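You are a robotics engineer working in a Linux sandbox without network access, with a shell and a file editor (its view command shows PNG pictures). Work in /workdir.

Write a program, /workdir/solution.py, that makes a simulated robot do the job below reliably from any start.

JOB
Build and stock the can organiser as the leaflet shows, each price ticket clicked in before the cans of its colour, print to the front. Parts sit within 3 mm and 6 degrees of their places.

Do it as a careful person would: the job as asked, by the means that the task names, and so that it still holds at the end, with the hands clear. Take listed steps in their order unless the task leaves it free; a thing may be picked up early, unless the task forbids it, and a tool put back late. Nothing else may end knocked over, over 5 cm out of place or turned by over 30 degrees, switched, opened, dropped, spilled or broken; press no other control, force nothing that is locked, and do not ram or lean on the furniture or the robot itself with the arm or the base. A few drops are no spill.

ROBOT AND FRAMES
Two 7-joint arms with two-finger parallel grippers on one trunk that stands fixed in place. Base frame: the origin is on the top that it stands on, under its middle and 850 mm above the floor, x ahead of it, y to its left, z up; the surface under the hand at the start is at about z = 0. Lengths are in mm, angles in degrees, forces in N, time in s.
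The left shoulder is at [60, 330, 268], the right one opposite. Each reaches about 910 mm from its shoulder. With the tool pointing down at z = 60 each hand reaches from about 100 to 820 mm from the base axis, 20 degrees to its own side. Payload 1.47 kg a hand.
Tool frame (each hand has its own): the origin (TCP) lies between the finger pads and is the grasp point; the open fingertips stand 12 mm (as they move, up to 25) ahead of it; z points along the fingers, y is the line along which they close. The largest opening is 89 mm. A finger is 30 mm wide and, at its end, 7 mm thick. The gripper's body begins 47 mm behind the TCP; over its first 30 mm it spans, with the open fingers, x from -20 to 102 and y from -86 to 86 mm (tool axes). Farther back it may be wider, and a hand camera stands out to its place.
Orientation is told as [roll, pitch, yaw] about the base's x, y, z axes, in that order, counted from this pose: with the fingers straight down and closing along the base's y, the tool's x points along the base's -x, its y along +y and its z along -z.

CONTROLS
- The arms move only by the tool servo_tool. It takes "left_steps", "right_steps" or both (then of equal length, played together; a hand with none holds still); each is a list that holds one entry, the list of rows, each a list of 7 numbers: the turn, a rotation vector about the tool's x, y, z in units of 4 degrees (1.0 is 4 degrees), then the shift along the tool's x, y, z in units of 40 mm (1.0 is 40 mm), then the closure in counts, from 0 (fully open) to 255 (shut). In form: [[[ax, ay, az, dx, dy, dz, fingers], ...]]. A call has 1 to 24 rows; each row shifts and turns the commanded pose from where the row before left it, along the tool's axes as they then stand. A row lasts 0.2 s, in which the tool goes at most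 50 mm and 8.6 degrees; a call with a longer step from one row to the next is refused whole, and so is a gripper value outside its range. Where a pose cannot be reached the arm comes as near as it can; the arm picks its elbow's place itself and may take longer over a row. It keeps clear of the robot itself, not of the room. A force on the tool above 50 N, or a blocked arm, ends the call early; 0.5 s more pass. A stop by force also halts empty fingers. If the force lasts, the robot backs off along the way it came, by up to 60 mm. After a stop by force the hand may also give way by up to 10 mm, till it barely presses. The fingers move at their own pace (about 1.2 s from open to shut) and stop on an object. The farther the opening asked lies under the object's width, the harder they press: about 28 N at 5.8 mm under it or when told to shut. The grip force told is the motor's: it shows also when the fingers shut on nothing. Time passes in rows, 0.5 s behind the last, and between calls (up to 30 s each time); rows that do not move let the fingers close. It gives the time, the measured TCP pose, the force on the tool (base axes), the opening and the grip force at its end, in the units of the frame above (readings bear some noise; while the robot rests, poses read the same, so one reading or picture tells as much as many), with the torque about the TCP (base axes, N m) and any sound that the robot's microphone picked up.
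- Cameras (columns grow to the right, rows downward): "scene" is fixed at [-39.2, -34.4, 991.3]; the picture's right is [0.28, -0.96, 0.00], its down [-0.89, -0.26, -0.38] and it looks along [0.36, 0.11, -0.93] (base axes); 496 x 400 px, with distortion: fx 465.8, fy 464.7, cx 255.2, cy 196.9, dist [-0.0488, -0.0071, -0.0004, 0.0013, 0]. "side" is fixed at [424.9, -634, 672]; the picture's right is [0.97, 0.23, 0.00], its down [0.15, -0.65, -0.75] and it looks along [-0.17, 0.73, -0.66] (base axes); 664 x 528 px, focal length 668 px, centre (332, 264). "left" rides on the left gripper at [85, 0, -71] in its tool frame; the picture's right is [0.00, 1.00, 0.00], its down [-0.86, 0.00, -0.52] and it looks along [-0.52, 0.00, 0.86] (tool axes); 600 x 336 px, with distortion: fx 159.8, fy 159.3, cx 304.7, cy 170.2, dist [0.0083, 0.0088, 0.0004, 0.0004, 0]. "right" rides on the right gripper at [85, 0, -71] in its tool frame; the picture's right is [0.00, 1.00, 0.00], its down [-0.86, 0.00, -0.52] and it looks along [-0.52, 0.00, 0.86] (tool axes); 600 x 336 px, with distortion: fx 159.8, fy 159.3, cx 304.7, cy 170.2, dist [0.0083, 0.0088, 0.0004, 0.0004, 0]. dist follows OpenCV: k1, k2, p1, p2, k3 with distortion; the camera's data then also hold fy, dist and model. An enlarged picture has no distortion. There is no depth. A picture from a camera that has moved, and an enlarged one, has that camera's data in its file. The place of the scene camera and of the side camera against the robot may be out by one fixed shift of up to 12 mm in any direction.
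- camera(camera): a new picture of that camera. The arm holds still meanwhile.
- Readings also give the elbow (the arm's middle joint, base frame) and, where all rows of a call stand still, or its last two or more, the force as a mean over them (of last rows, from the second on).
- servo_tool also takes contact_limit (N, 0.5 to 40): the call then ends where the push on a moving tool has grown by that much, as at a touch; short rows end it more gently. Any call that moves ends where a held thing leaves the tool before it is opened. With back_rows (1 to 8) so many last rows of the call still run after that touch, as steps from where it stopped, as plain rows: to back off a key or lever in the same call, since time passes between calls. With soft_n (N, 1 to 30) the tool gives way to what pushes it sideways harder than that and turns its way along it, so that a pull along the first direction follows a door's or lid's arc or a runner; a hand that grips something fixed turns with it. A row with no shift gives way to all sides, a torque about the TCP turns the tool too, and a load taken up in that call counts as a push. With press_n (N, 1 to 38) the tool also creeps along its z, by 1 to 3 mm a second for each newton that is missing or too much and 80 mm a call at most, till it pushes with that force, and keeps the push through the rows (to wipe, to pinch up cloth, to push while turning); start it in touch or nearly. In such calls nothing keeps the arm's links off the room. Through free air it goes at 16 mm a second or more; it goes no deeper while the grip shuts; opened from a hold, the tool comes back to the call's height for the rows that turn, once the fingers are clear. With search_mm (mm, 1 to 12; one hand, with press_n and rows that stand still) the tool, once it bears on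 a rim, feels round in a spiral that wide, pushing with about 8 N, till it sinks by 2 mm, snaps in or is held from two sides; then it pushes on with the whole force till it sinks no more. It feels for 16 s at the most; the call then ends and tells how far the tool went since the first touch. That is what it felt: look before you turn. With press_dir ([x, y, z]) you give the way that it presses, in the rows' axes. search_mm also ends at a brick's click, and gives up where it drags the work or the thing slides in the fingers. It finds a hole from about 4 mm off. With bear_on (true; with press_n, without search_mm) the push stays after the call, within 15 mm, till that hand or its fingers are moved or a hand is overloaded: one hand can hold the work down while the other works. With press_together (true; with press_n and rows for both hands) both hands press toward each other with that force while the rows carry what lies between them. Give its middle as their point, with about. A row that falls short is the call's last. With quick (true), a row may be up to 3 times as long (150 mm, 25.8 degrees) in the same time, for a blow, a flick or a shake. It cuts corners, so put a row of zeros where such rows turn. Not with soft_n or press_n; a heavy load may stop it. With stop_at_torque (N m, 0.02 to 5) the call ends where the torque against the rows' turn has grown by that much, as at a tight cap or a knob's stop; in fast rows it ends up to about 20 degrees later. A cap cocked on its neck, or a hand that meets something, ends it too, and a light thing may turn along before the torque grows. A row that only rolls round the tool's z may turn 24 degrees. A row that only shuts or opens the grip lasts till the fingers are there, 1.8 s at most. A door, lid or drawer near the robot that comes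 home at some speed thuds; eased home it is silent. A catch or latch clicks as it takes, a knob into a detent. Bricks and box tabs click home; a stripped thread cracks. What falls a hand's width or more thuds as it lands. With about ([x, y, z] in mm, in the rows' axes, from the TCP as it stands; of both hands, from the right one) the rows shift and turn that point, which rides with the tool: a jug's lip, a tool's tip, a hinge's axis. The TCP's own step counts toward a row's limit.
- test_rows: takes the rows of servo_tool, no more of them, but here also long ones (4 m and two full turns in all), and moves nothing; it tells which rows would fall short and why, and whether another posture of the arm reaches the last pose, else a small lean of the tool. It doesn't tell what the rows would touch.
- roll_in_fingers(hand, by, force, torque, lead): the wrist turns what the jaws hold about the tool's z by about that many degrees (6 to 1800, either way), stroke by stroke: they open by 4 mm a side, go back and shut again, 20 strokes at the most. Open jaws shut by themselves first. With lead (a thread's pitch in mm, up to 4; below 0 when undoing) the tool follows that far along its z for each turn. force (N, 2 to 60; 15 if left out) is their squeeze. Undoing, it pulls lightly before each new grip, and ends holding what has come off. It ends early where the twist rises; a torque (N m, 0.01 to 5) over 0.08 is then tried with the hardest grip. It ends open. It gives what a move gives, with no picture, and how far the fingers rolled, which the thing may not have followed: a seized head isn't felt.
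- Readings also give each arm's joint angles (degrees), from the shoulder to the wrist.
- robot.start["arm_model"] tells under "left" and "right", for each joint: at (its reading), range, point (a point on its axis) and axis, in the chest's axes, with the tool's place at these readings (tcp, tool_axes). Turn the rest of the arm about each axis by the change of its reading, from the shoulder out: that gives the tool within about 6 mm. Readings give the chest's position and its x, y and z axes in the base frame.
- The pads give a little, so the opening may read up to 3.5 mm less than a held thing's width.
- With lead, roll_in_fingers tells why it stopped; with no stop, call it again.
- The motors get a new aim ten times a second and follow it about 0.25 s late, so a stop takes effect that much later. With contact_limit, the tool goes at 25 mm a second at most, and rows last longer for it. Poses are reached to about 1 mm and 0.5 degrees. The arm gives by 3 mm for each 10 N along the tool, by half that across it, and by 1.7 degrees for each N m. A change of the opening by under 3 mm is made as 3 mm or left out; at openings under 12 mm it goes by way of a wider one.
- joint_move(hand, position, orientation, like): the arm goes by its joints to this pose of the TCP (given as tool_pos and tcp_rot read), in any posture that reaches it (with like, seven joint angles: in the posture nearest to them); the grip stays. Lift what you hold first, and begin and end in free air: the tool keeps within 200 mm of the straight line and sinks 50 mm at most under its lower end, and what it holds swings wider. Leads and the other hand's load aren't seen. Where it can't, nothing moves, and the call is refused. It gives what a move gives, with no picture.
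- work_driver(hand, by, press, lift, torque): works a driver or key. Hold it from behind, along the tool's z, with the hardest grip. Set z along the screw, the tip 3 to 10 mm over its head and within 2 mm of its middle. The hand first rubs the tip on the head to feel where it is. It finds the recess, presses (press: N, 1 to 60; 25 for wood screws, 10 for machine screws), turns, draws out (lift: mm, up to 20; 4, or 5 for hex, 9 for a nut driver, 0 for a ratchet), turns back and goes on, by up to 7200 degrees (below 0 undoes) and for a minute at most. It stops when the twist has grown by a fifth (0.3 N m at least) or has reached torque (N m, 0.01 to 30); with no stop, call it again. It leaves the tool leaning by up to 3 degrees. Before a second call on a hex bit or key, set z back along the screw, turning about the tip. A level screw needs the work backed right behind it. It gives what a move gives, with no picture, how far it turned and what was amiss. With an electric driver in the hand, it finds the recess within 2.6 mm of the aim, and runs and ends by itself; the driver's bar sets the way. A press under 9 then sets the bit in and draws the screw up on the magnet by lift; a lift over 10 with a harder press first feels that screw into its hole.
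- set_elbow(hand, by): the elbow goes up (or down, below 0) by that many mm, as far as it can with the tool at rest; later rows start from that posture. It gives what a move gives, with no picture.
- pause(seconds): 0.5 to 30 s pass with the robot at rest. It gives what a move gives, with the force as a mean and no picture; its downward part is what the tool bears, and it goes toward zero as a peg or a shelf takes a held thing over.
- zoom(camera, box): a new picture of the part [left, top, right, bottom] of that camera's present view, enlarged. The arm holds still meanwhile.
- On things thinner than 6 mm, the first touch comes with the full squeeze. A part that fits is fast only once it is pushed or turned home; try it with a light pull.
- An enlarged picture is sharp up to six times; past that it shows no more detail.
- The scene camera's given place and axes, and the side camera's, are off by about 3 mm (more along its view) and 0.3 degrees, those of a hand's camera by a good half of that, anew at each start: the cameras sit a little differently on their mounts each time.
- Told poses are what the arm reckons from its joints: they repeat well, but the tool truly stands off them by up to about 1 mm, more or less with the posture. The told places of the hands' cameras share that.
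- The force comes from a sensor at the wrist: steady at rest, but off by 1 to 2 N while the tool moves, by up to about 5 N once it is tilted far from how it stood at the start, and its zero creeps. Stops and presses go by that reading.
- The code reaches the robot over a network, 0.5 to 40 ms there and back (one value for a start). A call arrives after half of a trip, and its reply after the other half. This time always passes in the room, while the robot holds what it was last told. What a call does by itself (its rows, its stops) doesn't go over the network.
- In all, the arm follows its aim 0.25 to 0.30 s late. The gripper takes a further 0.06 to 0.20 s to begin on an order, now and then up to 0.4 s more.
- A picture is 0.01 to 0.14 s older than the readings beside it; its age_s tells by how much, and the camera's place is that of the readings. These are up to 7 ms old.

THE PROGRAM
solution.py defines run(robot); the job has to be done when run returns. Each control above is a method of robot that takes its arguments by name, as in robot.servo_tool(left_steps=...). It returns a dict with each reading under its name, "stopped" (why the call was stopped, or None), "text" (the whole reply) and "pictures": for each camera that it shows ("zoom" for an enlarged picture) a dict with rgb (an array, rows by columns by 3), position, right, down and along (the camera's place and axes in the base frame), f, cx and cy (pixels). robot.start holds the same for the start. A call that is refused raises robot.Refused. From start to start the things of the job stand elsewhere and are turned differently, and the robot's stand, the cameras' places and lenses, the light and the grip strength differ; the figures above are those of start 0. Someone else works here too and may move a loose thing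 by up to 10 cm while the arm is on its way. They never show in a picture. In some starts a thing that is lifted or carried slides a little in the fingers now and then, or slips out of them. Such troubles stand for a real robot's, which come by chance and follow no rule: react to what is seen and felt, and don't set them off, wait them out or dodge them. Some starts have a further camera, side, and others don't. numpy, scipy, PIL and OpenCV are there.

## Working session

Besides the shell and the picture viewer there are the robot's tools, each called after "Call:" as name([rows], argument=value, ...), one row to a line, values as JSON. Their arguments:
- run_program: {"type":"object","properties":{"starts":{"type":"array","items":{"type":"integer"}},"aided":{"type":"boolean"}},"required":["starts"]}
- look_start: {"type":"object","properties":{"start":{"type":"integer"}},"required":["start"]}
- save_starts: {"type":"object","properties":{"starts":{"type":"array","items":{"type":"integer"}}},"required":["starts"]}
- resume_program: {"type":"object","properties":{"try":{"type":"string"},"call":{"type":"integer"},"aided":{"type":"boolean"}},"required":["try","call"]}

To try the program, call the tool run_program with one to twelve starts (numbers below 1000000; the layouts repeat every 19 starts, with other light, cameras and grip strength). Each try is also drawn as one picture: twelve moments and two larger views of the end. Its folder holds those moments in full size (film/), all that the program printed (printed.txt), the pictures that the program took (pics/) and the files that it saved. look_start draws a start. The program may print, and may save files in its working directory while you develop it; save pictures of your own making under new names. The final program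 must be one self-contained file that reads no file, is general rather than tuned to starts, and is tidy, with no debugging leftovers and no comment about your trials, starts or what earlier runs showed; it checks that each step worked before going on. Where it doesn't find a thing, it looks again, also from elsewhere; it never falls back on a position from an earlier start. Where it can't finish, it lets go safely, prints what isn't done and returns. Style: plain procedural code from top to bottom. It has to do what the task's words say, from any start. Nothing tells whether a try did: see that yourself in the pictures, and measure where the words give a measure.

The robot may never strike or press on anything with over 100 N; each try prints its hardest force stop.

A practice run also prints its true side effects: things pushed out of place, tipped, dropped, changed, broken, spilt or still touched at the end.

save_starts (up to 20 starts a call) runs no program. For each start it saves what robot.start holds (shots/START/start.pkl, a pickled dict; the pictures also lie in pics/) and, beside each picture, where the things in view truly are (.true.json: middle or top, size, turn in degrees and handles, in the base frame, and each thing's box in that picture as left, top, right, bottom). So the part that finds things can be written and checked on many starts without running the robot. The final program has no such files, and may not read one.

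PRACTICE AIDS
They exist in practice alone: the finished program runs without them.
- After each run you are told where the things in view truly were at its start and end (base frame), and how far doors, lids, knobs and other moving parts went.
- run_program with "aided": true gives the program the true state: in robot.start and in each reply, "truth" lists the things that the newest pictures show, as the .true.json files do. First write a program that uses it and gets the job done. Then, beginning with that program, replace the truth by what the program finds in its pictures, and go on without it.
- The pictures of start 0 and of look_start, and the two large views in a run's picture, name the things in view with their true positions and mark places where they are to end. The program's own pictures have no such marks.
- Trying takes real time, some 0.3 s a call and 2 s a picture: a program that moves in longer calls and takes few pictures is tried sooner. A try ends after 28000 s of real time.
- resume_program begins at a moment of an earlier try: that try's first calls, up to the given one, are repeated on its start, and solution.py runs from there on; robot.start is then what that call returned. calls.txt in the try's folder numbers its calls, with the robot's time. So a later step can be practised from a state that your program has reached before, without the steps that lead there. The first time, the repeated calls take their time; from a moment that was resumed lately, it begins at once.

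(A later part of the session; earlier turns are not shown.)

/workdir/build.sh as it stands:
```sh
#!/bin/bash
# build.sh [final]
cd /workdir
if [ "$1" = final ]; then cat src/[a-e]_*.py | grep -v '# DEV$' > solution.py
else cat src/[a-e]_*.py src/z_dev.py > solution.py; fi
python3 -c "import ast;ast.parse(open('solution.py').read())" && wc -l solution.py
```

```bash
cd /workdir && cat src/d_see.py
```

```text
# ---------------------------------------------------------------------------------------------
# Seeing

LEVEL = (9, 9, 0, 0, 0, 9)


def camera_pose(picture):
    pose = shift(*picture["position"])
    pose[:3, :3] = np.transpose([picture["right"], picture["down"], picture["along"]])
    return pose


def as_view(picture, correction):
    """A picture with its colour cast and exposure evened out, and the camera that took it."""
    image = picture["rgb"].astype(np.float32)
    pixels = image.reshape(-1, 3)[::7] + 1
    cast = np.median(pixels / pixels.mean(1, keepdims=True), 0)
    image = image / cast
    return SimpleNamespace(image=(image / np.median(pixels.mean(1))).astype(np.float32),
                           pose=camera_pose(picture) @ correction, f=picture["f"],
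                           centre=np.array([picture["cx"], picture["cy"]]), covers=[])


def project(view, points):
    seen = transform(inverse(view.pose), points)
    return seen[..., :2] / np.maximum(seen[..., 2:], 1e-3) * view.f + view.centre


def sample(image, pixels):
    """The image's values at these places (rows by columns by 2), NaN outside of it."""
    pixels = np.clip(pixels, -99, 9999).astype(np.float32)
    return cv2.remap(image, pixels[..., 0], pixels[..., 1], cv2.INTER_LINEAR,
                     borderMode=cv2.BORDER_CONSTANT, borderValue=(np.nan,) * 3)


def hidden(view, points):
    """Which points have something known between them and the camera."""
    covered = np.zeros(len(points), bool)
    for item in view.covers:
        size = item.half + (item.radius, item.radius, 0)
        start = transform(item.inward, points)
        way = transform(item.inward, [view.pose[:3, 3]]) - start + 1e-9
        a, b = (-size - start) / way, (size - start) / way
        enter, leave = np.minimum(a, b).max(1), np.maximum(a, b).min(1)
        if item.radius > 0:
            pace = np.linalg.norm(way[:, :2], axis=1)
            nearest = -(start * way)[:, :2].sum(1) / pace ** 2
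            miss = np.linalg.norm((start + nearest[:, None] * way)[:, :2], axis=1)
            chord = np.sqrt(np.maximum(item.radius ** 2 - miss ** 2, 0)) / pace
            enter, leave = np.maximum(enter, nearest - chord), np.minimum(leave, nearest + chord)
        covered |= (np.maximum(enter, 0.01) < leave) & (enter < 1)
    return covered


def edge_points(corners, colour, spacing):
    """Points along a closed outline: each row holds the place, the direction, and the colour inside."""
    rows = []
    for a, b in zip(corners, np.roll(corners, -1, 0)):
        length = np.linalg.norm(b - a)
        count = int(max(length / spacing, 3))
        for share in (np.arange(count) + 1) / (count + 1):
            rows.append([*(a + share * (b - a)), *((b - a) / length), *TINTS[colour]])
    return np.array(rows)


def silhouette(view, pose, corners, colour, spacing):
    """Edge points round a convex body as this view shows it, in the body's frame."""
    pixels = project(view, transform(pose, corners)).astype(np.float32)
    hull = cv2.convexHull(pixels, clockwise=False, returnPoints=False)[:, 0]
    return edge_points(corners[hull], colour, spacing)


def rectangle(width, depth, z=0.0):
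    """Corners in the order that the edge points of an outline seen from above need."""
    return np.array([(-1, -1, 0), (-1, 1, 0), (1, 1, 0), (1, -1, 0)]) * (width / 2, depth / 2, 0) + (0, 0, z)


def facing(view, pose):
    """How squarely the camera faces the front of a part, from -1 (its back) to 1."""
    sight = transform(inverse(pose), [view.pose[:3, 3]])[0]
    return -sight[1] / np.linalg.norm(sight)


def part_edges(view, pose, kind, colour):
    """Edge points round a plate or ticket, with its tabs if it has fallen, and round its label."""
    width, thickness, height = SIZES[kind]
    cut = CORNER_CUTS[kind]
    corners = np.r_[rectangle(width, thickness), rectangle(width, thickness, height - cut),
                    rectangle(width - 2 * cut, thickness, height)]
    edges = silhouette(view, pose, corners, colour, 4)
    for tab in TABS[kind] if pose[2, 2] < 0.8 else ():
        corners = np.r_[rectangle(TAB_WIDTH, 4), rectangle(TAB_WIDTH, 4, -TAB_DEPTH)] + (tab, 0, 0)
        edges = np.r_[edges, silhouette(view, pose, corners, colour, 3)]
        edges = edges[(np.abs(edges[:, 0] - tab) > TAB_WIDTH / 2 + 1) | (np.abs(edges[:, 2]) > 0.5)]
    if kind == "ticket" and facing(view, pose) > 0.15:
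        label = [(side * LABEL[0] / 2, -thickness / 2, LABEL[top]) for side, top in ((-1, 1), (-1, 2), (1, 2), (1, 1))]
        return np.r_[edges, edge_points(np.array(label), "white", 3)]
    return edges


def base_edges(view, pose, slots):
    body = np.r_[rectangle(*BASE_SIZE[:2]), rectangle(*BASE_SIZE[:2], -BASE_SIZE[2])]
    rows = [edge_points(transform(slot, rectangle(*SLOT_SIZE)), "black", 5) for slot in slots]
    return np.concatenate([silhouette(view, pose, body, "black", 10)] + rows)


def measure_edges(view, pose, edges, reach):
    """Find each edge point in the picture, up to so many mm from where the pose puts it.

    Returns the points that are in view, their normals in the picture, where they were found
    along these normals, and how distinct they are.
    """
    points = transform(pose, edges[:, :3])
    pixels = project(view, points)
    along = project(view, transform(pose, edges[:, :3] + edges[:, 3:6])) - pixels
    along /= np.linalg.norm(along, axis=1, keepdims=True) + 1e-9
    normals = along[:, ::-1] * (1, -1)
    scale = view.f / np.linalg.norm(pose[:3, 3] - view.pose[:3, 3])
    span = max(reach * scale, 2.0)
    offsets = np.arange(-np.ceil(span) - 2, np.ceil(span) + 2.1, 0.5)
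    lines = pixels[:, None] + offsets[:, None] * normals[:, None]
    colours = sum(sample(view.image, lines + side * along[:, None]) for side in (-1, 0, 1)) / 3
    profile = (colours * edges[:, None, 6:]).sum(2)
    usable = np.isfinite(profile).all(1) & ~hidden(view, points)
    if not usable.any():
        return edges[:0, :3], normals[:0], offsets[:0], offsets[:0]
    profile, brightness = profile[usable], colours[usable].mean(2)
    fall = cv2.GaussianBlur(profile[:, :-4] - profile[:, 4:], (5, 1), 1)
    offsets, rows = offsets[2:-2], np.arange(len(fall))
    best = np.argmax((fall * (1 - 0.5 * (offsets / offsets[-1]) ** 2))[:, 1:-1], 1) + 1
    before, peak, after = fall[rows, best - 1], fall[rows, best], fall[rows, best + 1]
    fine = np.clip(0.5 * (before - after) / np.minimum(before - 2 * peak + after, -1e-6), -1, 1)
    found = (pixels * normals).sum(1)[usable] + offsets[best] + 0.5 * fine
    contrast = peak / (brightness[rows, best + 2] + 0.15)
    return edges[usable, :3], normals[usable], found, np.clip((contrast - 0.04) / 0.12, 0, 1)


def edge_errors(view, pose, measured):
    points, normals, found, _ = measured
    return (project(view, transform(pose, points)) * normals).sum(1) - found


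def fit_pose(views, pose, edges_of, doubt=LEVEL, reaches=(5, 2.5, 1.2)):
    """Shift and turn a pose until the edges lie on those in the pictures.

    The doubt says how far the pose may be out along and about each of its own axes.
    Returns the pose and the share of the edge points in view that agree with it.
    """
    scale = np.mean([view.f / np.linalg.norm(pose[:3, 3] - view.pose[:3, 3]) for view in views])
    values, fitted = np.zeros(7), pose

    def errors_at(trial):
        return np.concatenate([edge_errors(view, trial, some) for view, some in zip(views, measured)])

    def residuals(trial):
        # The last unknown is how much blur and glare make the outline swell.
        errors = errors_at(pose @ nudge(trial[:6] * doubt)) / scale + 0.6 * np.tanh(trial[6] / 2)
        return np.r_[np.arcsinh(errors * 8 / reach) * reach / 8 * weights, 0.7 * trial]

    for reach in reaches:
        measured = [measure_edges(view, fitted, edges_of(view, fitted), reach) for view in views]
        weights = np.concatenate([some[3] for some in measured])
        if weights.sum() < 8:
            return pose, 0.0
        values = least_squares(residuals, values).x
        fitted = pose @ nudge(values[:6] * doubt)
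    return fitted, np.mean((np.abs(errors_at(fitted)) < max(0.7 * scale, 0.8)) & (weights > 0.2))


def camera_correction(views, base, slots):
    """How a camera sits on its mount, from views of the base between which the hand has turned."""
    values = np.zeros(12)
    told = [view.pose for view in views]
    for reach in (6, 3, 1.2):
        pose = base @ nudge(values[6:])
        measured = [measure_edges(view, pose, base_edges(view, pose, slots), reach) for view in views]

        def residuals(trial):
            errors = [trial * (0.3, 0.3, 0.3, 3, 3, 3, 0, 0, 3, 3, 3, 0)]
            for view, start, some in zip(views, told, measured):
                view.pose = start @ nudge(trial[:6])
                errors.append(edge_errors(view, base @ nudge(trial[6:]), some) * some[3])
            return np.concatenate(errors)

        values = least_squares(residuals, values, loss="soft_l1", f_scale=reach / 4).x
    return nudge(values[:6])


def carried(pose, edges):
    return np.c_[transform(pose, edges[:, :3]), edges[:, 3:6] @ pose[:3, :3].T, edges[:, 6:]]


def top_edges(kind, colour):
    """Edge points round the top face of a plate or ticket."""
    width, thickness, height = SIZES[kind]
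    return edge_points(rectangle(width - 2 * CORNER_CUTS[kind], thickness, height), colour, 3)


def rim_edges(radii):
    angles = np.radians(np.arange(0, 360, 3))
    across, along = np.c_[np.cos(angles), np.sin(angles), 0 * angles], np.c_[np.sin(angles), -np.cos(angles), 0 * angles]
    return np.concatenate([np.c_[across * radius + (0, 0, SIZES["can"][2]), along, np.tile(TINTS["white"], (120, 1))]
                           for radius in radii])


def search(view, edges, middle, radius, yaws=(0,), count=1, grain=2.0, lines=False):
    """The upright poses round a middle at which these level edges match the picture best, with scores.

    With lines, it does not matter which side of an edge is the brighter one.
    """
    def directions(x, y):
        return np.stack([x * x - y * y, 2 * x * y] if lines else [x, y], -1)

    extent = int(np.linalg.norm(edges[:, :2], axis=1).max() / grain) + 2
    span = int(radius / grain)
    grid = np.arange(-span - extent, span + extent + 1) * grain
    plane = np.dstack([*np.meshgrid(grid, grid), np.zeros((len(grid),) * 2)]) + middle
    blur = max(0.3 * grain * view.f / np.linalg.norm(view.pose[:3, 3] - middle), 0.7)
    smooth = cv2.GaussianBlur(view.image, (0, 0), blur)
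    layers = []
    for level in np.unique(edges[:, [2, 6, 7, 8]], axis=0):
        colours = sample(smooth, project(view, plane + (0, 0, level[0])))
        tint = (colours @ level[1:]).astype(np.float32)
        x, y = cv2.Sobel(tint, -1, 1, 0) / 4, cv2.Sobel(tint, -1, 0, 1) / 4
        size = np.hypot(x, y) + (0.04 + 0.1 * colours.mean(2)) * (0.25 if lines else 1)
        slope = np.nan_to_num(directions(x / size, y / size))
        layers.append((slope, edges[(edges[:, [2, 6, 7, 8]] == level).all(1)]))
    scores = np.zeros((len(yaws), 2 * span + 1, 2 * span + 1), np.float32)
    for score, yaw in zip(scores, yaws):
        for slope, some in layers:
            some = carried(turn("z", yaw), some)
            columns, rows = np.round(some[:, :2].T / grain).astype(int) + extent
            stencil = np.zeros((2 * extent + 1, 2 * extent + 1, 2), np.float32)
            np.add.at(stencil, (rows, columns), directions(some[:, 4], -some[:, 3]))
            score += cv2.matchTemplate(slope, stencil, cv2.TM_CCORR) / len(edges)
    best, found = scores.max(0), []
    for _ in range(count):
        row, column = np.unravel_index(np.argmax(best), best.shape)
        place = middle + grain * np.array([column - span, row - span, 0])
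        found.append((upright(*place, yaws[np.argmax(scores[:, row, column])]), best[row, column]))
        best[max(row - 12, 0):row + 13, max(column - 12, 0):column + 13] = -1
    return found


def fit_can(view, pose, reach=6):
    """Find a standing can by its lid, whose pull tab also tells how it is turned. Returns pose and score."""
    rim = rim_edges(RIM_RADII)
    lid = np.r_[rim, edge_points(rectangle(*PULL_TAB[0]) + PULL_TAB[1], "white", 0.2)]
    (pose, _), = search(view, rim, pose[:3, 3], reach, grain=0.4, lines=True)
    (pose, _), = search(view, lid, pose[:3, 3], 3, np.arange(0, 360, 4), grain=0.6, lines=True)
    return search(view, lid, pose[:3, 3], 1.3, yaw_of(pose) + np.arange(-4, 5), grain=0.3, lines=True)[0]


def surface_colours(view, pose, points, normals):
    """The colours at those points of a body's surface that face the camera."""
    world = transform(pose, points)
    sight = view.pose[:3, 3] - world
    facing = (sight * (normals @ pose[:3, :3].T)).sum(1) > 0.12 * np.linalg.norm(sight, axis=1)
    colours = sample(view.image, project(view, world)[None])[0]
    return colours[facing & np.isfinite(colours).all(1) & ~hidden(view, world)]


def can_colour(view, pose):
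    """The colour of a can's shoulder and side, or None if it is none of the three."""
    rings = ((25.3, 103, 0.5), (26.5, 97, 0), (26.5, 88, 0), (26.5, 78, 0), (26.5, 68, 0))
    rows = np.array([(r * np.cos(a), r * np.sin(a), z, np.cos(a), np.sin(a), up)
                     for r, z, up in rings for a in np.radians(np.arange(0, 360, 6))])
    colours = surface_colours(view, pose, rows[:, :3], rows[:, 3:])
    if len(colours) < 15:
        return None
    warmth = (colours[:, 0] - colours[:, 2]) / (colours.sum(1) + 0.3)
    low, high = np.percentile(warmth, (30, 70))
    view.note = (round(low, 2), round(high, 2), round(np.percentile(colours.mean(1), 30), 2), len(colours))  # DEV
    if high > 0.12:
        return "orange"
    if low < -0.08:
        return "blue"
    return "black" if np.percentile(colours.mean(1), 30) < 0.6 else None


def ticket_colour(view, pose):
    top = np.array([(x, y, SIZES["ticket"][2]) for x in range(-18, 19, 2) for y in (-1, 0, 1)])
    colours = surface_colours(view, pose, top, np.tile((0, 0, 1), (len(top), 1)))
    if len(colours) < 15:
        return None
    warmth = np.median((colours[:, 0] - colours[:, 2]) / (colours.sum(1) + 0.3))
    view.note = (warmth, np.median(colours))  # DEV
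    return "orange" if warmth > 0.12 else "blue" if warmth < -0.1 else "black"


def shows_print(view, pose):
    """Whether the face of a ticket that the camera sees bears the white price label."""
    side = -np.sign(facing(view, pose))
    points = np.array([(x, 4 * side, z) for x in range(-18, 19, 2) for z in range(8, 25, 2)])
    top = np.array([(x, 0, SIZES["ticket"][2]) for x in range(-18, 19, 2)])
    face = surface_colours(view, pose, points, np.tile((0, side, 0), (len(points), 1)))
    edge = surface_colours(view, pose, top, np.tile((0, 0, 1), (len(top), 1)))
    if len(face) < 30 or len(edge) < 5 or abs(facing(view, pose)) < 0.15:
        return None
    view.note = (np.percentile(face.min(1), 70), np.median(edge.min(1)))  # DEV
    return np.percentile(face.min(1), 70) > 1.5 * np.median(edge.min(1))


def look(cell, camera, pose=None, size=None):
    """An enlarged view that takes in a box standing on a pose, or else all that the camera sees."""
    lens = cell.robot.start["pictures"][camera]
    frame = np.array(lens["rgb"].shape[1::-1])
    low, high = np.zeros(2), frame
    if camera in HANDS:
        call(cell, "pause", seconds=0.5)
    if pose is not None:
        mount = tool_pose(cell, camera) @ cell.mounts[camera] if camera in HANDS else camera_pose(lens)
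        sight = SimpleNamespace(pose=mount, f=lens["f"], centre=(lens["cx"], lens["cy"]))
        corners = transform(pose, np.r_[rectangle(*size[:2]), rectangle(*size)])
        pixels = np.clip(project(sight, corners), 0, frame)
        half = max(np.max(np.ptp(pixels, axis=0) / frame), 0.17) * frame / 2
        middle = np.clip((pixels.min(0) + pixels.max(0)) / 2, half, frame - half)
        low, high = middle - half, middle + half
    reply = call(cell, "zoom", camera=camera, box=[int(value) for value in (*low, *high)])
    view = as_view(reply["pictures"]["zoom"], cell.corrections.get(camera, np.eye(4)))
    view.calibrated = camera in cell.corrections
    for hand in HANDS:
        tool, gap = tool_pose(cell, hand), reading(cell, hand, "finger_gap")
        view.covers += [block(tool @ shift(0, side * (gap / 2 + 8), -50), (30, 15, 50 + fingertip(gap)))
                        for side in (-1, 1)] + [block(tool @ shift(z=-200), (44, 120, 160))]
    view.covers += [part_block(part, -3 if part.kind == "can" else -1) for part in cell.parts]
    return view


def group_edges(view, pose, members):
    """Edge points of several parts, each given with its pose in the frame of the group."""
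    return np.concatenate([np.zeros((0, 9))] + [
        carried(local, part_edges(view, pose @ local, part.kind, part.colour)) for part, local in members])


def empty_slots(cell):
    taken = [part.step for part in cell.parts]
    return [seat_pose(np.eye(4), step) @ shift(tab)
            for step, (kind, *_) in enumerate(LEAFLET) if step not in taken for tab in TABS[kind]]


def fit_base(cell, view, pose, reaches=(5, 2.5, 1.2)):
    """Fit the base, with the plates that stand in it."""
    members = [(part, seat_pose(np.eye(4), part.step)) for part in cell.parts
               if part.step is not None and part.kind != "can"]

    def edges_of(_, trial):
        return np.r_[base_edges(view, trial, empty_slots(cell)), group_edges(view, trial, members)]

    level = upright(*pose[:2, 3], BASE_SIZE[2], yaw_of(pose))
    pose, _ = fit_pose([view], level, edges_of, reaches=reaches[:2])
    # Until a camera has been calibrated, it may be out along its line of sight.
    pose, share = fit_pose([view], pose, edges_of, (9, 9, 0 if view.calibrated else 1.5, 0, 0, 9), reaches[1:])
    return upright(*pose[:2, 3], BASE_SIZE[2], yaw_of(pose)), share


def fit_parts(view, pose, parts, doubt=LEVEL, reaches=(5, 2.5, 1.2)):
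    """Fit parts that keep their places to each other. Returns the move that does it, and the share."""
    members = [(part, inverse(pose) @ part.pose) for part in parts]
    fitted, share = fit_pose([view], pose, lambda _, trial: group_edges(view, trial, members), doubt, reaches)
    return fitted @ inverse(pose), share


def fit_freely(views, part, pose, reaches, doubt=(6, 6, 6, 12, 12, 12)):
    """Fit a part that may lie in any way to several views. Returns the pose and the share."""
    middle = shift(z=SIZES[part.kind][2] / 2)

    def edges_of(view, trial):
        return carried(inverse(middle), part_edges(view, trial @ inverse(middle), part.kind, part.colour))

    fitted, share = fit_pose(views, pose @ middle, edges_of, doubt, reaches)
    return fitted @ inverse(middle), share


def slope_field(views, colour, twins, axes):
    """At each point of a grid, the way in which the views show the colour to grow, leaving out its twins."""
    grid = np.stack(np.meshgrid(*axes, indexing="ij"), -1)
    field = np.zeros(grid.shape, np.float32)
    for view in views:
        image = cv2.GaussianBlur(view.image, (0, 0), 1.5)
        for twin in twins:
            width, thickness, height = np.add(SIZES[twin.kind], (3, 3, 1.5))
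            corners = transform(twin.pose, np.r_[rectangle(width, thickness), rectangle(width, thickness, height)])
            cv2.fillConvexPoly(image, cv2.convexHull(project(view, corners).astype(np.int32)), (np.nan,) * 3)
        colours = sample(image, project(view, grid).reshape(len(grid), -1, 2)).reshape(grid.shape)
        tint = colours @ TINTS[colour]
        slope = np.stack(np.gradient(tint if colour == "black" else np.maximum(tint, 0)), -1)
        size = np.linalg.norm(slope, axis=3) + 0.02 + 0.05 * colours.mean(3)
        field += np.nan_to_num(slope / size[..., None]) / len(views)
    return field


def search_freely(views, part, twins, middle, radius=130, grain=2.5):
    """Poses round a middle at which the outline of a plate or ticket, lying in any way, matches the views."""
    low = np.r_[middle[:2] - radius, -5]
    axes = [np.arange(start, start + span, grain) for start, span in zip(low, (2 * radius, 2 * radius, 115))]
    sharp = slope_field(views, part.colour, twins, axes)
    centre = shift(z=SIZES[part.kind][2] / 2)
    edges = carried(inverse(centre), edge_points(profile(part.kind), part.colour, SIZES[part.kind][0] / 7))
    inward = np.cross(edges[:, 3:6], (0, 1, 0))

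    def scores(poses, field):
        places = np.clip((transform(poses, edges[:, :3]) - low) / grain + 0.5, 0, np.subtract(field.shape[:3], 1))
        slopes = field[tuple(np.moveaxis(places.astype(int), 2, 0))]
        return ((slopes @ poses[:, :3, :3]) * inward).sum(2).mean(1)

    def scatter(count, distance, degrees):
        moves = np.tile(np.eye(4), (count, 1, 1))
        moves[:, :3, :3] = Rotation.from_rotvec(np.radians(rng.normal(0, degrees, (count, 3)))).as_matrix()
        moves[:, :3, 3] = rng.normal(0, distance, (count, 3))
        return moves

    # Many random poses on the top or a carrier: nearly flat, on a side edge, or anyhow. The best are improved.
    rng = np.random.default_rng(0)
    yaws = np.array([turn("z", yaw) for yaw in range(360)])[rng.integers(0, 360, 70000)]
    poses = np.concatenate([yaws @ lie @ scatter(len(yaws), 0, spread)
                            for lie, spread in ((turn("x", 90), 9), (turn("y", 90), 2), (np.eye(4), 150))])
    poses[:, 2, 3] = rng.uniform(0, 22, len(poses)) - transform(poses, edges[:, :3])[..., 2].min(1)
    poses[:, :2, 3] = middle[:2] + rng.uniform(-radius, radius, (len(poses), 2)) * 0.85
    for count, blur in ((6000, 4), (3000, 3), (1500, 2.5), (800, 2), (500, 1.5), (400, 1)):
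        field = gaussian_filter(sharp, np.array([blur, blur, blur, 0]) / grain)
        poses = poses[np.argsort(-scores(poses, field))[:count]]
        for _ in range(4):
            trials = np.r_[poses, np.tile(poses, (5, 1, 1)) @ scatter(5 * count, 0.6 * blur, 1.6 * blur)]
            poses = trials[scores(trials, field).reshape(6, count).argmax(0) * count + np.arange(count)]
    found = []
    for pose in poses[np.argsort(-scores(poses, sharp))]:
        if all(apart(pose, item)[0] > 6 or pose[:3, 2] @ item[:3, 2] < 0.96 for item in found):
            found.append(pose)
    return [pose @ inverse(centre) for pose in found[:6]]


def spot_part(cell, views, part, middle):
    """The pose in which these views show a plate or ticket round a middle, however it lies, or None."""
    poses = search_freely(views, part, [item for item in cell.parts if item.colour == part.colour], middle)
    for view, z in zip(views, (CARRIER_TOP, CARRIER_TOP + TAB_DEPTH) * 2):
        standing = search(view, top_edges(part.kind, part.colour), np.r_[middle[:2], z], 130, range(0, 180, 3), 5)
        poses += [pose for pose, _ in standing if all(apart(pose, item.pose)[0] > 22 for item in cell.parts)][:2]
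    spins = (0, 180) if part.kind == "ticket" else (0,)
    fits = [fit_freely(views, part, pose @ turn("z", spin), (2, 1.2)) for pose in poses + [part.pose] for spin in spins]
    fits.sort(key=lambda fit: -fit[1])
    fits += [fit_freely(views, part, pose, (5, 2.5, 1.2)) for pose in [fit[0] for fit in fits[:4]] + [part.pose]]
    pose, share = max((fit for fit in fits if all(apart(fit[0], item.pose)[0] > 12 for item in cell.parts)),
                      key=lambda fit: fit[1], default=(None, 0))
    log(cell, "spotted", part.kind, part.colour, pose, share, "tilt", np.degrees(np.arccos(pose[2, 2])), truth(cell, part, pose), [fit[1] for fit in fits])  # DEV
    return pose if share > 0.48 else None


def spot_can(cell, views, part, middle):
    """The pose in which these views show a standing can round a middle, or None."""
    rim, best, highest = rim_edges(RIM_RADII[::2]), None, 0.25
    for view, z in product(views[:2], (0, CARRIER_TOP)):
        for pose, _ in search(view, rim, np.r_[middle[:2], z], 130, count=8, grain=1.5, lines=True):
            colours = [can_colour(some, pose) for some in views]
            if colours.count(part.colour) > 1 and all(apart(pose, item.pose)[0] > 24 for item in cell.parts):
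                score = np.mean([search(some, rim, pose[:3, 3], 2, grain=1, lines=True)[0][1] for some in views])
                log(cell, "can spotted", pose, score, colours, verbose=True)  # DEV
                if score > highest:
                    best, highest = pose, score
    return best
```

```bash
cd /workdir && sed -n 1,330p src/e_job.py
```

```text
# ---------------------------------------------------------------------------------------------
# Finding the things

def new_part(kind, colour, pose):
    return SimpleNamespace(kind=kind, colour=colour, pose=pose, step=None)


def move_base(cell, pose):
    """Note a new pose of the base, and of all that stands in it."""
    for part in cell.parts:
        if part.step is not None:
            part.pose = pose @ inverse(cell.base) @ part.pose
    cell.base = pose


def views_over(cell, point, size, height=330, ahead=30):
    """Views from above of a place, one after the other, each from elsewhere."""
    for hand in sorted(HANDS, key=lambda name: np.linalg.norm(point - SHOULDERS[name])):
        for side in (0, 180, 90, -90):
            poses = [upright(*point[:2], height, side + yaw) @ shift(ahead + x) @ DOWN
                     for yaw in (0, 30, -30) for x in (0, -30, 40)]
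            if hover(cell, hand, poses):
                yield hand, look(cell, hand, shift(*point), size)


def find_rack(cell):
    """Find the rack with the plates. It also tells where the furniture stands."""
    slots = [(kind, colour, upright(x, y, 0, yaw)) for kind, colour, x, y, yaw in RACK_SLOTS]
    edges = np.concatenate([carried(slot, top_edges(kind, colour)) for kind, colour, slot in slots])
    middle = np.array([330, 380, CARRIER_TOP])
    for camera, size in (("right", (420, 600, 60)), ("left", (420, 600, 60)), ("scene", (420, 600, 60))):
        view = look(cell, camera, shift(*middle), size)
        for pose, score in search(view, edges, middle, 200, np.arange(-12, 13, 2), 2):
            parts = [new_part(kind, colour, pose @ slot) for kind, colour, slot in slots]
            view.covers += [part_block(part, -1) for part in parts]
            move, share = fit_parts(view, pose, parts)
            del view.covers[-len(parts):]
            log(cell, "rack", camera, move @ pose, score, share)  # DEV
            if share > 0.5:
                cell.parts += [new_part(part.kind, part.colour, move @ part.pose) for part in parts]
                cell.anchor = (move @ pose)[:3, 3] * (1, 1, 0)
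                return
    raise RuntimeError("the rack with the plates was not found")


def spot_base(cell, view, middle, radius):
    """Look for the base in one view, however it is turned. Returns whether it was there."""
    slots = [edge_points(transform(slot, rectangle(*SLOT_SIZE)), "black", 4) for slot in empty_slots(cell)]
    tops = [carried(seat_pose(np.eye(4), part.step), top_edges(part.kind, part.colour))
            for part in cell.parts if part.step is not None]
    edges = np.concatenate([edge_points(rectangle(*BASE_SIZE[:2]), "black", 8)] + slots + tops)
    fits = [fit_base(cell, view, pose) for pose, _ in search(view, edges, middle, radius, np.arange(0, 360, 2), 3)]
    pose, share = max(fits, key=lambda fit: fit[1])
    log(cell, "base spotted", pose, [fit[1] for fit in fits])  # DEV
    if share > 0.55:
        move_base(cell, pose)
    return share > 0.55


def find_base(cell):
    middle = cell.anchor + (-20, -250, 0) if cell.base is None else cell.base[:3, 3] * (1, 1, 0)
    middle, size = middle + (0, 0, BASE_SIZE[2]), (400, 400, 0)
    if not spot_base(cell, look(cell, cell.active, shift(*middle), size), middle, 150):
        if not any(spot_base(cell, view, middle, 170) for _, view in views_over(cell, middle, size)):
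            raise RuntimeError("the base was not found")


def calibrate(cell, hand):
    """Learn how a hand's camera sits on its mount, from two views of the base."""
    views, yaws = [], np.arange(0, 360, 30)
    for _ in range(4):
        x, y = cell.base[:2, 3]
        if not hover(cell, hand, [upright(x, y, 200, yaw) @ shift(out) @ DOWN for yaw in yaws for out in (20, -20)]):
            break
        view = look(cell, hand, cell.base, (*BASE_SIZE[:2], 0))
        pose, share = fit_base(cell, view, cell.base, (9, 3, 1.2))
        log(cell, "calibration view", hand, pose, share)  # DEV
        if share < 0.6 or views and apart(pose, cell.base)[0] > 8:
            views = []
            find_base(cell)
            continue
        move_base(cell, pose)
        views.append(view)
        if len(views) == 2:
            cell.corrections[hand] = camera_correction(views, cell.base, empty_slots(cell))
            log(cell, "correction", cell.corrections[hand][:3, 3], apart(np.eye(4), cell.corrections[hand])[1])  # DEV
            return
        now = yaw_of(tool_pose(cell, hand) @ DOWN)
        yaws = [yaw for yaw in range(0, 360, 30) if abs(wrapped(yaw - now)) > 110]


def missing(cell, kind):
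    """The colours of the parts of a kind whose whereabouts are not known."""
    colours = [step[1] for step in LEAFLET if step[0] == kind]
    for part in cell.parts:
        if part.kind == kind:
            colours.remove(part.colour)
    return colours


def confirm(cell, hand, part):
    """Zoom in on a place where a can or ticket seems to stand, and note it if one does."""
    width, _, height = SIZES[part.kind]
    ball = transform(part.pose, [(0, 0, height)])[None], np.array([10])
    if gaps(obstacles(cell), *ball).min() < -5:
        return
    view = look(cell, hand, part.pose, (width + 20, width + 20, height))
    if part.kind == "can":
        part.pose, score = fit_can(view, part.pose)
        found, colour = score > 0.26, can_colour(view, part.pose)
    else:
        move, score = fit_parts(view, part.pose, [part])
        part.pose = move @ part.pose
        found, colour = score > 0.55, ticket_colour(view, part.pose)
    log(cell, "  confirm", part.kind, part.colour, part.pose, score, colour, getattr(view, "note", None))  # DEV
    if found and colour in missing(cell, part.kind) and part.colour in (colour, None):
        cell.parts.append(new_part(part.kind, colour, part.pose))


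def find_stock(cell):
    """Find the cans and tickets whose whereabouts are not known."""
    middle = cell.anchor + (-10, -514, CARRIER_TOP)
    for hand, view in views_over(cell, middle + (0, 0, 50), (270, 270, 0)):
        for pose, score in search(view, rim_edges(RIM_RADII[::2]), middle, 220, count=10, grain=1.5, lines=True):
            if missing(cell, "can") and score > 0.3:
                confirm(cell, hand, new_part("can", None, pose))
        for colour in ("orange", "blue", "black"):
            if colour not in missing(cell, "ticket"):
                continue
            in_row = [part.pose @ shift(side * TICKET_PITCH) for part in cell.parts for side in (1, -1)
                      if part.kind == "ticket" and part.step is None and colour == "black"]
            spotted = search(view, top_edges("ticket", colour), middle - (95, 0, 0), 130, np.arange(-180, 0, 4), 3)
            for pose in in_row + [pose for pose, _ in spotted]:
                if colour in missing(cell, "ticket"):
                    confirm(cell, hand, new_part("ticket", colour, pose))
        if len(cell.parts) == len(LEAFLET):
            return
    raise RuntimeError("not all cans and tickets were found")


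def survey(cell):
    raised = cell.aim["right"].copy()
    raised[[0, 2], 3] = 380, 370
    servo(cell, "right", (raised, 45))
    find_rack(cell)
    cell.rest = {hand: rest_posture(cell, hand) for hand in HANDS}
    find_base(cell)
    calibrate(cell, "right")
    find_stock(cell)
    calibrate(cell, "left")


def follow_carrier(cell, view, part, radius=0):
    """Note how the rack or the tray that a part came in has moved, by what still stands in it."""
    kinds = PLATES if part.kind in PLATES else ("can", "ticket")
    group = [item for item in cell.parts if item.kind in kinds and item.step is None and stands(item)]
    members = [item for item in group if item.kind != "can"]
    if not members:
        return
    middle = shift(*np.mean([item.pose[:2, 3] for item in members], 0), CARRIER_TOP)
    move, share = fit_parts(view, middle, members)
    if share < 0.4 and radius:
        tops = [carried(levelled(inverse(middle) @ item.pose), top_edges(item.kind, item.colour)) for item in members]
        (pose, _), = search(view, np.concatenate(tops), middle[:3, 3], radius, range(-60, 61, 2))
        moved = [new_part(item.kind, item.colour, pose @ inverse(middle) @ item.pose) for item in members]
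        move, share = fit_parts(imagine(view, covers=[part_block(item, -1) for item in moved]), pose, moved)
        move = move @ pose @ inverse(middle)
    log(cell, "  carrier", apart(move @ middle, middle), share, verbose=not radius)  # DEV
    if share > 0.5:
        for item in [item for item in group if item is not part] + [part]:
            item.pose = move @ item.pose
        cell.vacated = [(kind, move @ slot if kind in kinds else slot) for kind, slot in cell.vacated]


def find_again(cell, part, last=None):
    """Look from several sides for a part that has gone from its place, or fell on its way from there."""
    log(cell, "LOST", part.kind, part.colour, part.pose, last, cell.heard)  # DEV
    cell.parts = [item for item in cell.parts if item is not part]
    if last is None:
        for _, view in islice(views_over(cell, part.pose[:3, 3], (440, 440, 60)), 1):
            follow_carrier(cell, view, part, 130)
    first = part.pose[:2, 3]
    last = first if last is None else last[:2]
    places = list(np.linspace(last, first, int(np.ceil(np.linalg.norm(last - first) / 150)) + 1))
    spot, level, height = (spot_can, 110, 330) if part.kind == "can" else (spot_part, CARRIER_TOP, 240)
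    for place in places + [last + step for step in ((0, 150), (0, -150), (-130, 0), (130, 0))]:
        middle = np.r_[place, level]
        views = [view for _, view in islice(views_over(cell, middle, (260, 260, 40), height, -30), 4)]
        pose = spot(cell, views, part, middle) if len(views) > 1 else None
        if pose is not None:
            part.pose = pose
            cell.parts.append(part)
            return
    raise RuntimeError(f"a {part.colour} {part.kind} was not found again")


def measure_part(view, part):
    """Where a view shows a part that is about where it should be, or None."""
    if part.kind == "can":
        pose, share = fit_can(view, part.pose)
        view.share = share  # DEV
        return pose if share > 0.28 else None
    if not stands(part):
        pose, share = fit_freely([view], part, part.pose, (2.5, 1.2), (1, 1, 1, 0.5, 0.5, 0.5))
        view.share = share  # DEV
        return pose if share > 0.45 else None
    # A plate may lean either way in its slot.
    fits = [fit_freely([view], part, levelled(part.pose) @ turn("x", lean), (5, 2.5, 1.2), (9, 9, 0, 3, 0, 9))
            for lean in ((0,) if part.kind == "ticket" else (0, 4.5, -4.5))]
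    pose, share = fits[0] if fits[0][1] > 0.9 else max(fits, key=lambda fit: fit[1])
    view.share = share  # DEV
    return pose if share > 0.55 else None


def see_part(cell, part):
    """Measure a part afresh from above. Returns whether it is still about where it was."""
    width, _, height = SIZES[part.kind]
    depth = 150 if "stop" in part.kind and stands(part) and part.step is None else 60
    view = look(cell, cell.active, part.pose, (width + 30, depth, height))
    if part.kind in PLATES and stands(part) and part.step is None:
        follow_carrier(cell, view, part)
    pose = measure_part(view, part)
    log(cell, "  seen", pose, view.share, pose is not None and apart(pose, part.pose), pose is not None and tilt_of(pose), truth(cell, part, pose))  # DEV
    if pose is None:
        return False
    part.pose = pose
    if part.kind == "ticket" and shows_print(view, pose) not in (facing(view, pose) > 0, None):
        part.pose = pose @ turn("z", 180)
        log(cell, "PRINT FLIPPED")  # DEV
    return True


def see_base(cell):
    """Measure the base afresh from above. Returns whether it is still about where it was."""
    view = look(cell, cell.active, cell.base, (*BASE_SIZE[:2], 60))
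    pose, share = fit_base(cell, view, cell.base)
    log(cell, "  base", pose, "moved", apart(pose, cell.base), share, verbose=share > 0.6)  # DEV
    if share > 0.45:
        move_base(cell, pose)
    return share > 0.45


# ---------------------------------------------------------------------------------------------
# Handling one part

def shut_on(cell, hand, width):
    """Shut the fingers. Returns whether they have met something of this width."""
    # The fingertips advance as they close, so they go all the way only once they have met it.
    for gap in (width - 9, 0):
        set_fingers(cell, hand, gap)
        log(cell, "  grip", reading(cell, hand, "finger_gap"), reading(cell, hand, "contact_force"), verbose=True)  # DEV
        if abs(reading(cell, hand, "finger_gap") - width) > (2.5 if width < 9 else 4):
            return False
    return True


def come_down(cell, hand, goal, clear, beyond):
    """Come down to a pose, feeling the way over the last stretch and a little beyond.

    Returns how far short of the pose that ended, or None if the arm could not follow.
    """
    way = way_in(goal)
    near = shift(*way * clear) @ goal
    height = max(cell.aim[hand][2, 3] - near[2, 3], 0)
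    stopped = (servo(cell, hand, (shift(z=height) @ near, 20), (near, 35))
               or servo(cell, hand, (shift(*way * -beyond) @ goal, 4), contact_limit=7))
    if not stopped and apart(tool_pose(cell, hand), cell.aim[hand])[0] > 3 + beyond:
        log(cell, "FELL SHORT", tool_pose(cell, hand), cell.aim[hand])  # DEV
        return None
    return (tool_pose(cell, hand) - goal)[:3, 3] @ way


def rise(cell, hand, height, way=(0, 0, 1)):
    start = cell.aim[hand]
    clear = shift(*np.multiply(way, 14)) @ start
    return servo(cell, hand, (clear, 7), (shift(z=height - 14) @ clear, 35))


def press_down(cell, hand, rows, **options):
    down = tool_pose(cell, hand)[:3, :3].T @ (0, 0, -1)
    stopped = servo_rows(cell, hand, np.zeros((rows, 6)), press_dir=down.tolist(), **options)
    cell.aim[hand] = tool_pose(cell, hand)
    log(cell, "   pressed", options, cell.aim[hand][:3, 3], reading(cell, hand, "contact_force"), cell.heard)  # DEV
    return stopped or ""


def grip(cell, plan):
    """Take hold of a part. Returns whether the fingers have it."""
    hand, part, width = plan.hand, plan.part, grip_width(plan.part.kind, plan.grasp)
    take_turn(cell, hand)
    set_fingers(cell, hand, open_gap(width))
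    if not arrive(cell, hand, plan.posture):
        return False
    before, over = part.pose, cell.aim[hand]
    if not see_part(cell, part):
        if part.step is None:
            find_again(cell, part)
        else:
            find_base(cell)
        return False
    if part.kind == "can":
        plan.grasp = turn("z", yaw_of(before) - yaw_of(part.pose)) @ plan.grasp
    elif apart(before, part.pose)[1] > 15:
        return False
    goal = grasp_frame(part) @ plan.grasp
    # To pinch a fallen part by its edges, the fingertips first feel for the ground beside it.
    by_edges = width > 9 and not stands(part)
    above = come_down(cell, hand, goal, 36, 6 * by_edges)
    log(cell, "  reached", above, reading(cell, hand, "contact_force"), verbose=stands(part))  # DEV
    if above is not None and above < 3:
        if by_edges:
            servo(cell, hand, (shift(*way_in(goal) * 1.2) @ tool_pose(cell, hand), 3))
        if shut_on(cell, hand, width):
            missed = (inverse(goal) @ tool_pose(cell, hand))[:3, 3] * (1, 0, 1)
            cell.held[hand] = held_part(part, plan.grasp @ shift(*missed))
            return True
    log(cell, "GRIP FAILED", above, tool_pose(cell, hand), reading(cell, hand, "finger_gap"))  # DEV
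    if above is None or not stands(part):
        cell.failed[hand].append(plan.posture)
    set_fingers(cell, hand, open_gap(width))
    rise(cell, hand, over[2, 3] - cell.aim[hand][2, 3], way_in(goal))
    return False


def let_go(cell, hand):
    """Take the weight off the hand, open it, and rise."""
    held = cell.held[hand]
    if reading(cell, hand, "contact_force")[2] > 1.5:
```

```bash
cd /workdir && sed -n 331,640p src/e_job.py
```

```text
        eased = cell.aim[hand].copy()
        eased[2, 3] = tool_pose(cell, hand)[2, 3] + 0.5
        servo(cell, hand, (eased, 5))
    log(cell, "  let go", reading(cell, hand, "contact_force"), verbose=True)  # DEV
    set_fingers(cell, hand, release_gap(held.width))
    cell.held[hand] = None
    rise(cell, hand, carry_height(cell, held.part))


def hand_over(cell, seat):
    """Pass the held part to the other hand, which takes it by a better grasp."""
    giver, taker = cell.active, other(cell.active)
    held, plan = cell.held[giver], plan_hand_over(cell, seat)
    if plan is None:
        raise RuntimeError(f"no hand can bring the {held.part.kind} to its place")
    taking = held_part(held.part, plan.grasp)
    set_fingers(cell, taker, open_gap(taking.width))
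    if not arrive(cell, giver, plan.postures[giver]) or servo(cell, giver, (plan.pose @ inverse(held.in_hand), 20)):
        return
    goal = held.part.pose @ plan.grasp
    if holds(cell, giver) and arrive(cell, taker, plan.postures[taker]):
        stopped = (servo(cell, taker, (goal @ shift(z=-40), 15)) or servo(cell, taker, (goal, 4), contact_limit=7))
        log(cell, "  taker", stopped, (inverse(goal) @ tool_pose(cell, taker))[:3, 3], truth(cell, held.part))  # DEV
        if apart(tool_pose(cell, taker), goal)[0] < 3 and shut_on(cell, taker, taking.width):
            cell.held, cell.active = {giver: None, taker: taking}, taker
        empty = other(cell.active)
        set_fingers(cell, empty, release_gap(held.width) if empty == giver else open_gap(taking.width))
        servo(cell, empty, (cell.aim[empty] @ shift(z=-30), 7), (cell.aim[empty] @ shift(z=-70), 20))
        log(cell, "HANDED OVER", cell.active == taker)  # DEV
    take_turn(cell, cell.active)


def is_caught(cell, hand):
    """Feel whether the tabs of the held part are in their slots: there they cannot be moved aside."""
    held, start = cell.held[hand], cell.aim[hand].copy()
    aside = (start @ held.in_hand)[:3, 0 if held.part.kind == "divider" else 1] * (7, 7, 0)
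    start[2, 3] = tool_pose(cell, hand)[2, 3] + 2.5
    servo(cell, hand, (start, 5))
    caught = servo(cell, hand, (shift(*aside) @ start, 1), contact_limit=4) is not None
    log(cell, "  caught", caught, tool_pose(cell, hand)[:3, 3] - start[:3, 3], reading(cell, hand, "contact_force"))  # DEV
    servo(cell, hand, (start, 5), (shift(z=-2.5) @ start, 3))
    return caught


def find_slot(cell, hand, goal):
    """Bring the tabs of the held part into their slots, feeling for them if need be."""
    along = unit((goal @ cell.held[hand].in_hand)[:3, 0] * (1, 1, 0))
    for offset in (0, 5, -5, 10, -10):
        aim = shift(*along * offset) @ goal
        above = come_down(cell, hand, aim, TAB_DEPTH + SAG + 6, 12)
        log(cell, "  down", above, offset, reading(cell, hand, "contact_force"), cell.heard)  # DEV
        if above is None or not holds(cell, hand):
            return False
        # A part that stops too high either stands on the rim or has slid down in the fingers.
        if above > 2.5 and (above < 7.5 or is_caught(cell, hand)):
            press_down(cell, hand, 3, press_n=10)
        elif above > 2.5 and "sank" not in press_down(cell, hand, 2, press_n=12, search_mm=4):
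            if "snap" not in cell.heard and not is_caught(cell, hand):
                rise(cell, hand, 14)
                continue
        return True
    return False


def click_home(cell, hand):
    """Press the held ticket down until it clicks, or at least holds against a light pull."""
    for force in (14, 22, 32):
        if "snap" not in cell.heard:
            press_down(cell, hand, 5, press_n=force)
    if "snap" in cell.heard:
        return True
    servo(cell, hand, (shift(z=0.5) @ tool_pose(cell, hand), 3))
    return servo(cell, hand, (shift(z=5) @ cell.aim[hand], 0.5), contact_limit=3) is not None


def insert(cell, hand, seat, click):
    """Lower the held part into a place. Returns whether it went home."""
    goal = seat @ inverse(cell.held[hand].in_hand)
    cell.heard = []
    if cell.held[hand].part.kind == "can":
        above = come_down(cell, hand, goal, 100, 12)
        log(cell, "  down", above, reading(cell, hand, "contact_force"), cell.heard)  # DEV
        return above is not None and above < SAG + 5 and holds(cell, hand)
    return find_slot(cell, hand, goal) and (not click or click_home(cell, hand))


def deliver(cell, step, stopover):
    """Carry the held part to its seat, or to a stopover, and put it in. Returns False if it slips out."""
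    part, misses = cell.held[cell.active].part, 0
    for _ in range(9):
        hand, seat = cell.active, seat_pose(cell.base, step)
        if not holds(cell, hand):
            return False
        plan = plan_delivery(cell, hand, cell.held[hand], seat if stopover is None else stopover)
        if plan is None or misses == 2:
            slots = (slot for slot in stopovers(cell, part, seat) if plan_delivery(cell, hand, cell.held[hand], slot))
            stopover, misses = next(slots, None) if tilt_of(cell.held[hand].in_hand @ DOWN) < 50 else None, 0
            log(cell, "NO DELIVERY", stopover)  # DEV
            if stopover is None and plan is None:
                hand_over(cell, seat)
        elif not arrive(cell, hand, plan.posture):
            continue
        elif stopover is None and not see_base(cell):
            find_base(cell)
        else:
            look(cell, hand, part.pose, (90, 90, 50)) if "truth" in cell.readings else None  # DEV
            log(cell, "  load", truth(cell, part))  # DEV
            over = cell.aim[hand]
            seat = (seat_pose(cell.base, step) if stopover is None else stopover) @ turn("z", plan.spin)
            if insert(cell, hand, seat, click=part.kind == "ticket" and stopover is None):
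                let_go(cell, hand)
                part.pose, part.step = seat, step if stopover is None else None
                return True
            rise(cell, hand, over[2, 3] - cell.aim[hand][2, 3])
            misses += 1
    raise RuntimeError(f"the {part.kind} does not go into its place")


# ---------------------------------------------------------------------------------------------
# The job

def misfit(cell, part, pose):
    """How far the middle of a part at this pose is from where it belongs."""
    middle = shift(z=SIZES[part.kind][2] / 2)
    return apart(pose @ middle, seat_pose(cell.base, part.step) @ middle)[0]


def is_off(cell, part, pose):
    """Whether a can stands too far aside, or a plate leans in its slot."""
    if part.kind == "can":
        return misfit(cell, part, pose) > 1.6
    return part.kind != "ticket" and tilt_of(pose) > 2.5


def settle(cell, part):
    """Check a part that has been put in, and right it if need be. One that is out of its place is loose again."""
    for _ in range(3):
        if not see_part(cell, part) and part.kind != "ticket":
            if not see_base(cell):
                find_base(cell)
            find_again(cell, part, part.pose[:3, 3])
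        log(cell, "  check", inverse(seat_pose(cell.base, part.step)) @ part.pose, misfit(cell, part, part.pose), tilt_of(part.pose))  # DEV
        if misfit(cell, part, part.pose) > 7 or not stands(part):
            log(cell, "OUT OF ITS PLACE")  # DEV
            part.step = None
            return
        plan = is_off(cell, part, part.pose) and plan_transfer(cell, part, levelled(part.pose))
        if not plan:
            return
        log(cell, "RIGHTING")  # DEV
        if grip(cell, plan):
            hand, pose = plan.hand, levelled(part.pose)
            if part.kind == "can":
                pose[:3, 3] = seat_pose(cell.base, part.step)[:3, 3]
                servo(cell, hand, (shift(z=2) @ cell.aim[hand], 2))
                come_down(cell, hand, pose @ inverse(cell.held[hand].in_hand), 2, 5)
            let_go(cell, hand)
            part.pose = pose


def inspect(cell, kinds):
    """Look the organiser over from two sides, and see to the parts of these kinds that seem to be off."""
    parts = [part for part in cell.parts if part.step is not None and part.kind in kinds]
    measured = []
    for _, view in islice(views_over(cell, cell.base[:3, 3], (230, 230, 111), 270), 2):
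        pose, share = fit_base(cell, view, cell.base)
        if share > 0.45:
            move_base(cell, pose)
            measured.append([measure_part(view, part) for part in parts])
            log(cell, "inspect", share, [pose is not None and (misfit(cell, part, pose) if part.kind == "can" else tilt_of(pose)) for part, pose in zip(parts, measured[-1])])  # DEV
    for part, poses in zip(parts, zip(*measured)):
        poses = [pose for pose in poses if pose is not None]
        if not poses:
            find_again(cell, part, part.pose[:3, 3])
            settle(cell, part)
        elif all(is_off(cell, part, pose) for pose in poses):
            log(cell, "SUSPECT", part.step)  # DEV
            plan = plan_transfer(cell, part, levelled(part.pose))
            if plan:
                take_turn(cell, plan.hand)
                if arrive(cell, plan.hand, plan.posture):
                    settle(cell, part)


def make_room(cell):
    """Slide the base, by the foot of a plate in it, to where the hands can reach all of its places."""
    handles = [part for part in cell.parts if part.step is not None and part.kind in ("tall stop", "divider")]
    goal = cell.base[0, 3] + (best_slide(cell) if handles else 0)
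    # The best handle is pulled square to its face, on a line through the middle of the base.
    handles.sort(key=lambda part: abs(part.pose[1, 3] - cell.base[1, 3]) + 100 * abs(part.pose[0, 0]))
    for handle in handles[:2] * 2:
        slide = goal - cell.base[0, 3]
        if abs(slide) < 8 or handle.step is None:
            continue
        plan = plan_transfer(cell, handle, shift(slide) @ levelled(handle.pose), deeper=SIZES[handle.kind][2] - 47)
        if plan and grip(cell, plan):
            hand, start, before = plan.hand, tool_pose(cell, plan.hand), handle.pose
            servo(cell, hand, (shift(slide + 8 * np.sign(slide)) @ cell.aim[hand], 2), contact_limit=38)
            log(cell, "  slid", tool_pose(cell, hand)[:3, 3] - start[:3, 3], reading(cell, hand, "contact_force"))  # DEV
            servo(cell, hand, (shift(-7 * np.sign(slide)) @ cell.aim[hand], 2))
            move = shift(*(tool_pose(cell, hand) - start)[:2, 3])
            let_go(cell, hand)
            handle.pose = before
            move_base(cell, move @ cell.base)
            if not see_base(cell):
                find_base(cell)
            settle(cell, handle)


def try_step(cell, step):
    """Fetch a part and put it in, or get as far with that as the parts allow."""
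    kind, colour = LEAFLET[step][:2]
    plan = plan_step(cell, step)
    if kind in PLATES and (not plan or plan.cost > 22 and stands(plan.part)):
        make_room(cell)
        plan = plan_step(cell, step)
    if not plan and not any(cell.failed.values()):
        raise RuntimeError(f"no hand can bring a {colour} {kind} to its place")
    if not plan:
        cell.failed = {hand: [] for hand in HANDS}
        return
    part = plan.part
    log(cell, step, part.kind, part.colour, plan.hand, "lean", plan.lean, "cost", plan.cost, plan.stopover)  # DEV
    if not grip(cell, plan):
        return
    origin = part.pose
    if stands(part) and all(apart(origin, slot)[0] > 20 for _, slot in cell.vacated):
        cell.vacated.append((kind, levelled(origin)))
    rise(cell, plan.hand, carry_height(cell, part))
    if not deliver(cell, step, plan.stopover):
        log(cell, "SLIPPED OUT", cell.heard)  # DEV
        last = part.pose[:3, 3]
        cell.held, part.pose = dict.fromkeys(HANDS), origin
        if np.linalg.norm((last - origin[:3, 3])[:2]) > 20:
            find_again(cell, part, last)
    elif part.step is not None:
        settle(cell, part)


def open_steps(cell):
    done = [part.step for part in cell.parts]
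    return [step for step in range(len(LEAFLET)) if step not in done]


def build(cell, end):
    """Do the leaflet's steps before this one, each until its part sits in its place."""
    tries = [0] * end
    while min(open_steps(cell), default=end) < end:
        step = open_steps(cell)[0]
        tries[step] += 1
        if tries[step] > 12:
            raise RuntimeError(f"the {LEAFLET[step][0]} could not be put in")
        try_step(cell, step)


def set_down(cell):
    """Put what a hand still holds back where it came from, or else on what is below it."""
    hand, held = cell.active, cell.held[cell.active]
    if held and holds(cell, hand):
        plans = (plan_delivery(cell, hand, held, slot) for slot in free_slots(cell, held.part))
        over_rack = postures(hand, upright(*cell.anchor[:2] - (0, 130 * (hand == "right")), 230) @ DOWN)
        any(arrive(cell, hand, posture) for posture in [plan.posture for plan in plans if plan] + list(over_rack[:4]))
        servo(cell, hand, (shift(z=-cell.aim[hand][2, 3]) @ cell.aim[hand], 4), contact_limit=5)
        let_go(cell, hand)
    cell.held = dict.fromkeys(HANDS)


def new_cell(robot):
    """All that is known about the robot and its surroundings."""
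    cell = SimpleNamespace(robot=robot, readings=dict(robot.start), heard=[], active="right", rest={},
                           held=dict.fromkeys(HANDS), counts=dict.fromkeys(HANDS, 0), corrections={},
                           failed={hand: [] for hand in HANDS}, margins=MARGINS[0],
                           anchor=None, base=None, parts=[], vacated=[])
    cell.aim = {hand: tool_pose(cell, hand) for hand in HANDS}
    cell.mounts = {hand: inverse(cell.aim[hand]) @ camera_pose(robot.start["pictures"][hand]) for hand in HANDS}
    return cell


def run(robot):
    cell = new_cell(robot)
    first_can = [kind for kind, *_ in LEAFLET].index("can")
    try:
        survey(cell)
        build(cell, first_can)
        make_room(cell)
        inspect(cell, PLATES)
        build(cell, len(LEAFLET))
        inspect(cell, ("can",))
        build(cell, len(LEAFLET))
    except (RuntimeError, robot.Refused) as trouble:
        print("Stopped:", trouble)
        set_down(cell)
    for hand in cell.rest:
        if np.abs(joints_of(cell, hand) - cell.rest[hand]).max() > 5:
            travel(cell, hand, cell.rest[hand])
    undone = [f"{LEAFLET[step][1]} {LEAFLET[step][0]}" for step in open_steps(cell)]
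    print("Not in place: " + ", ".join(undone) if undone else "The organiser is built and stocked.")
    log(cell, "end", _time.time() - _T0)  # DEV
```

```bash
cd /workdir && ./build.sh && cat dev/x_drop2.py >> solution.py && ls runs | tail -8 && ls v | head -40
```

```text
2056 solution.py
025_start58
025_start60
026_start0
026_start11
026_start14
026_start15
026_start4
026_start7
a.png
b.png
found.pkl
lids.pkl
plan_a.txt
plan_b.txt
```

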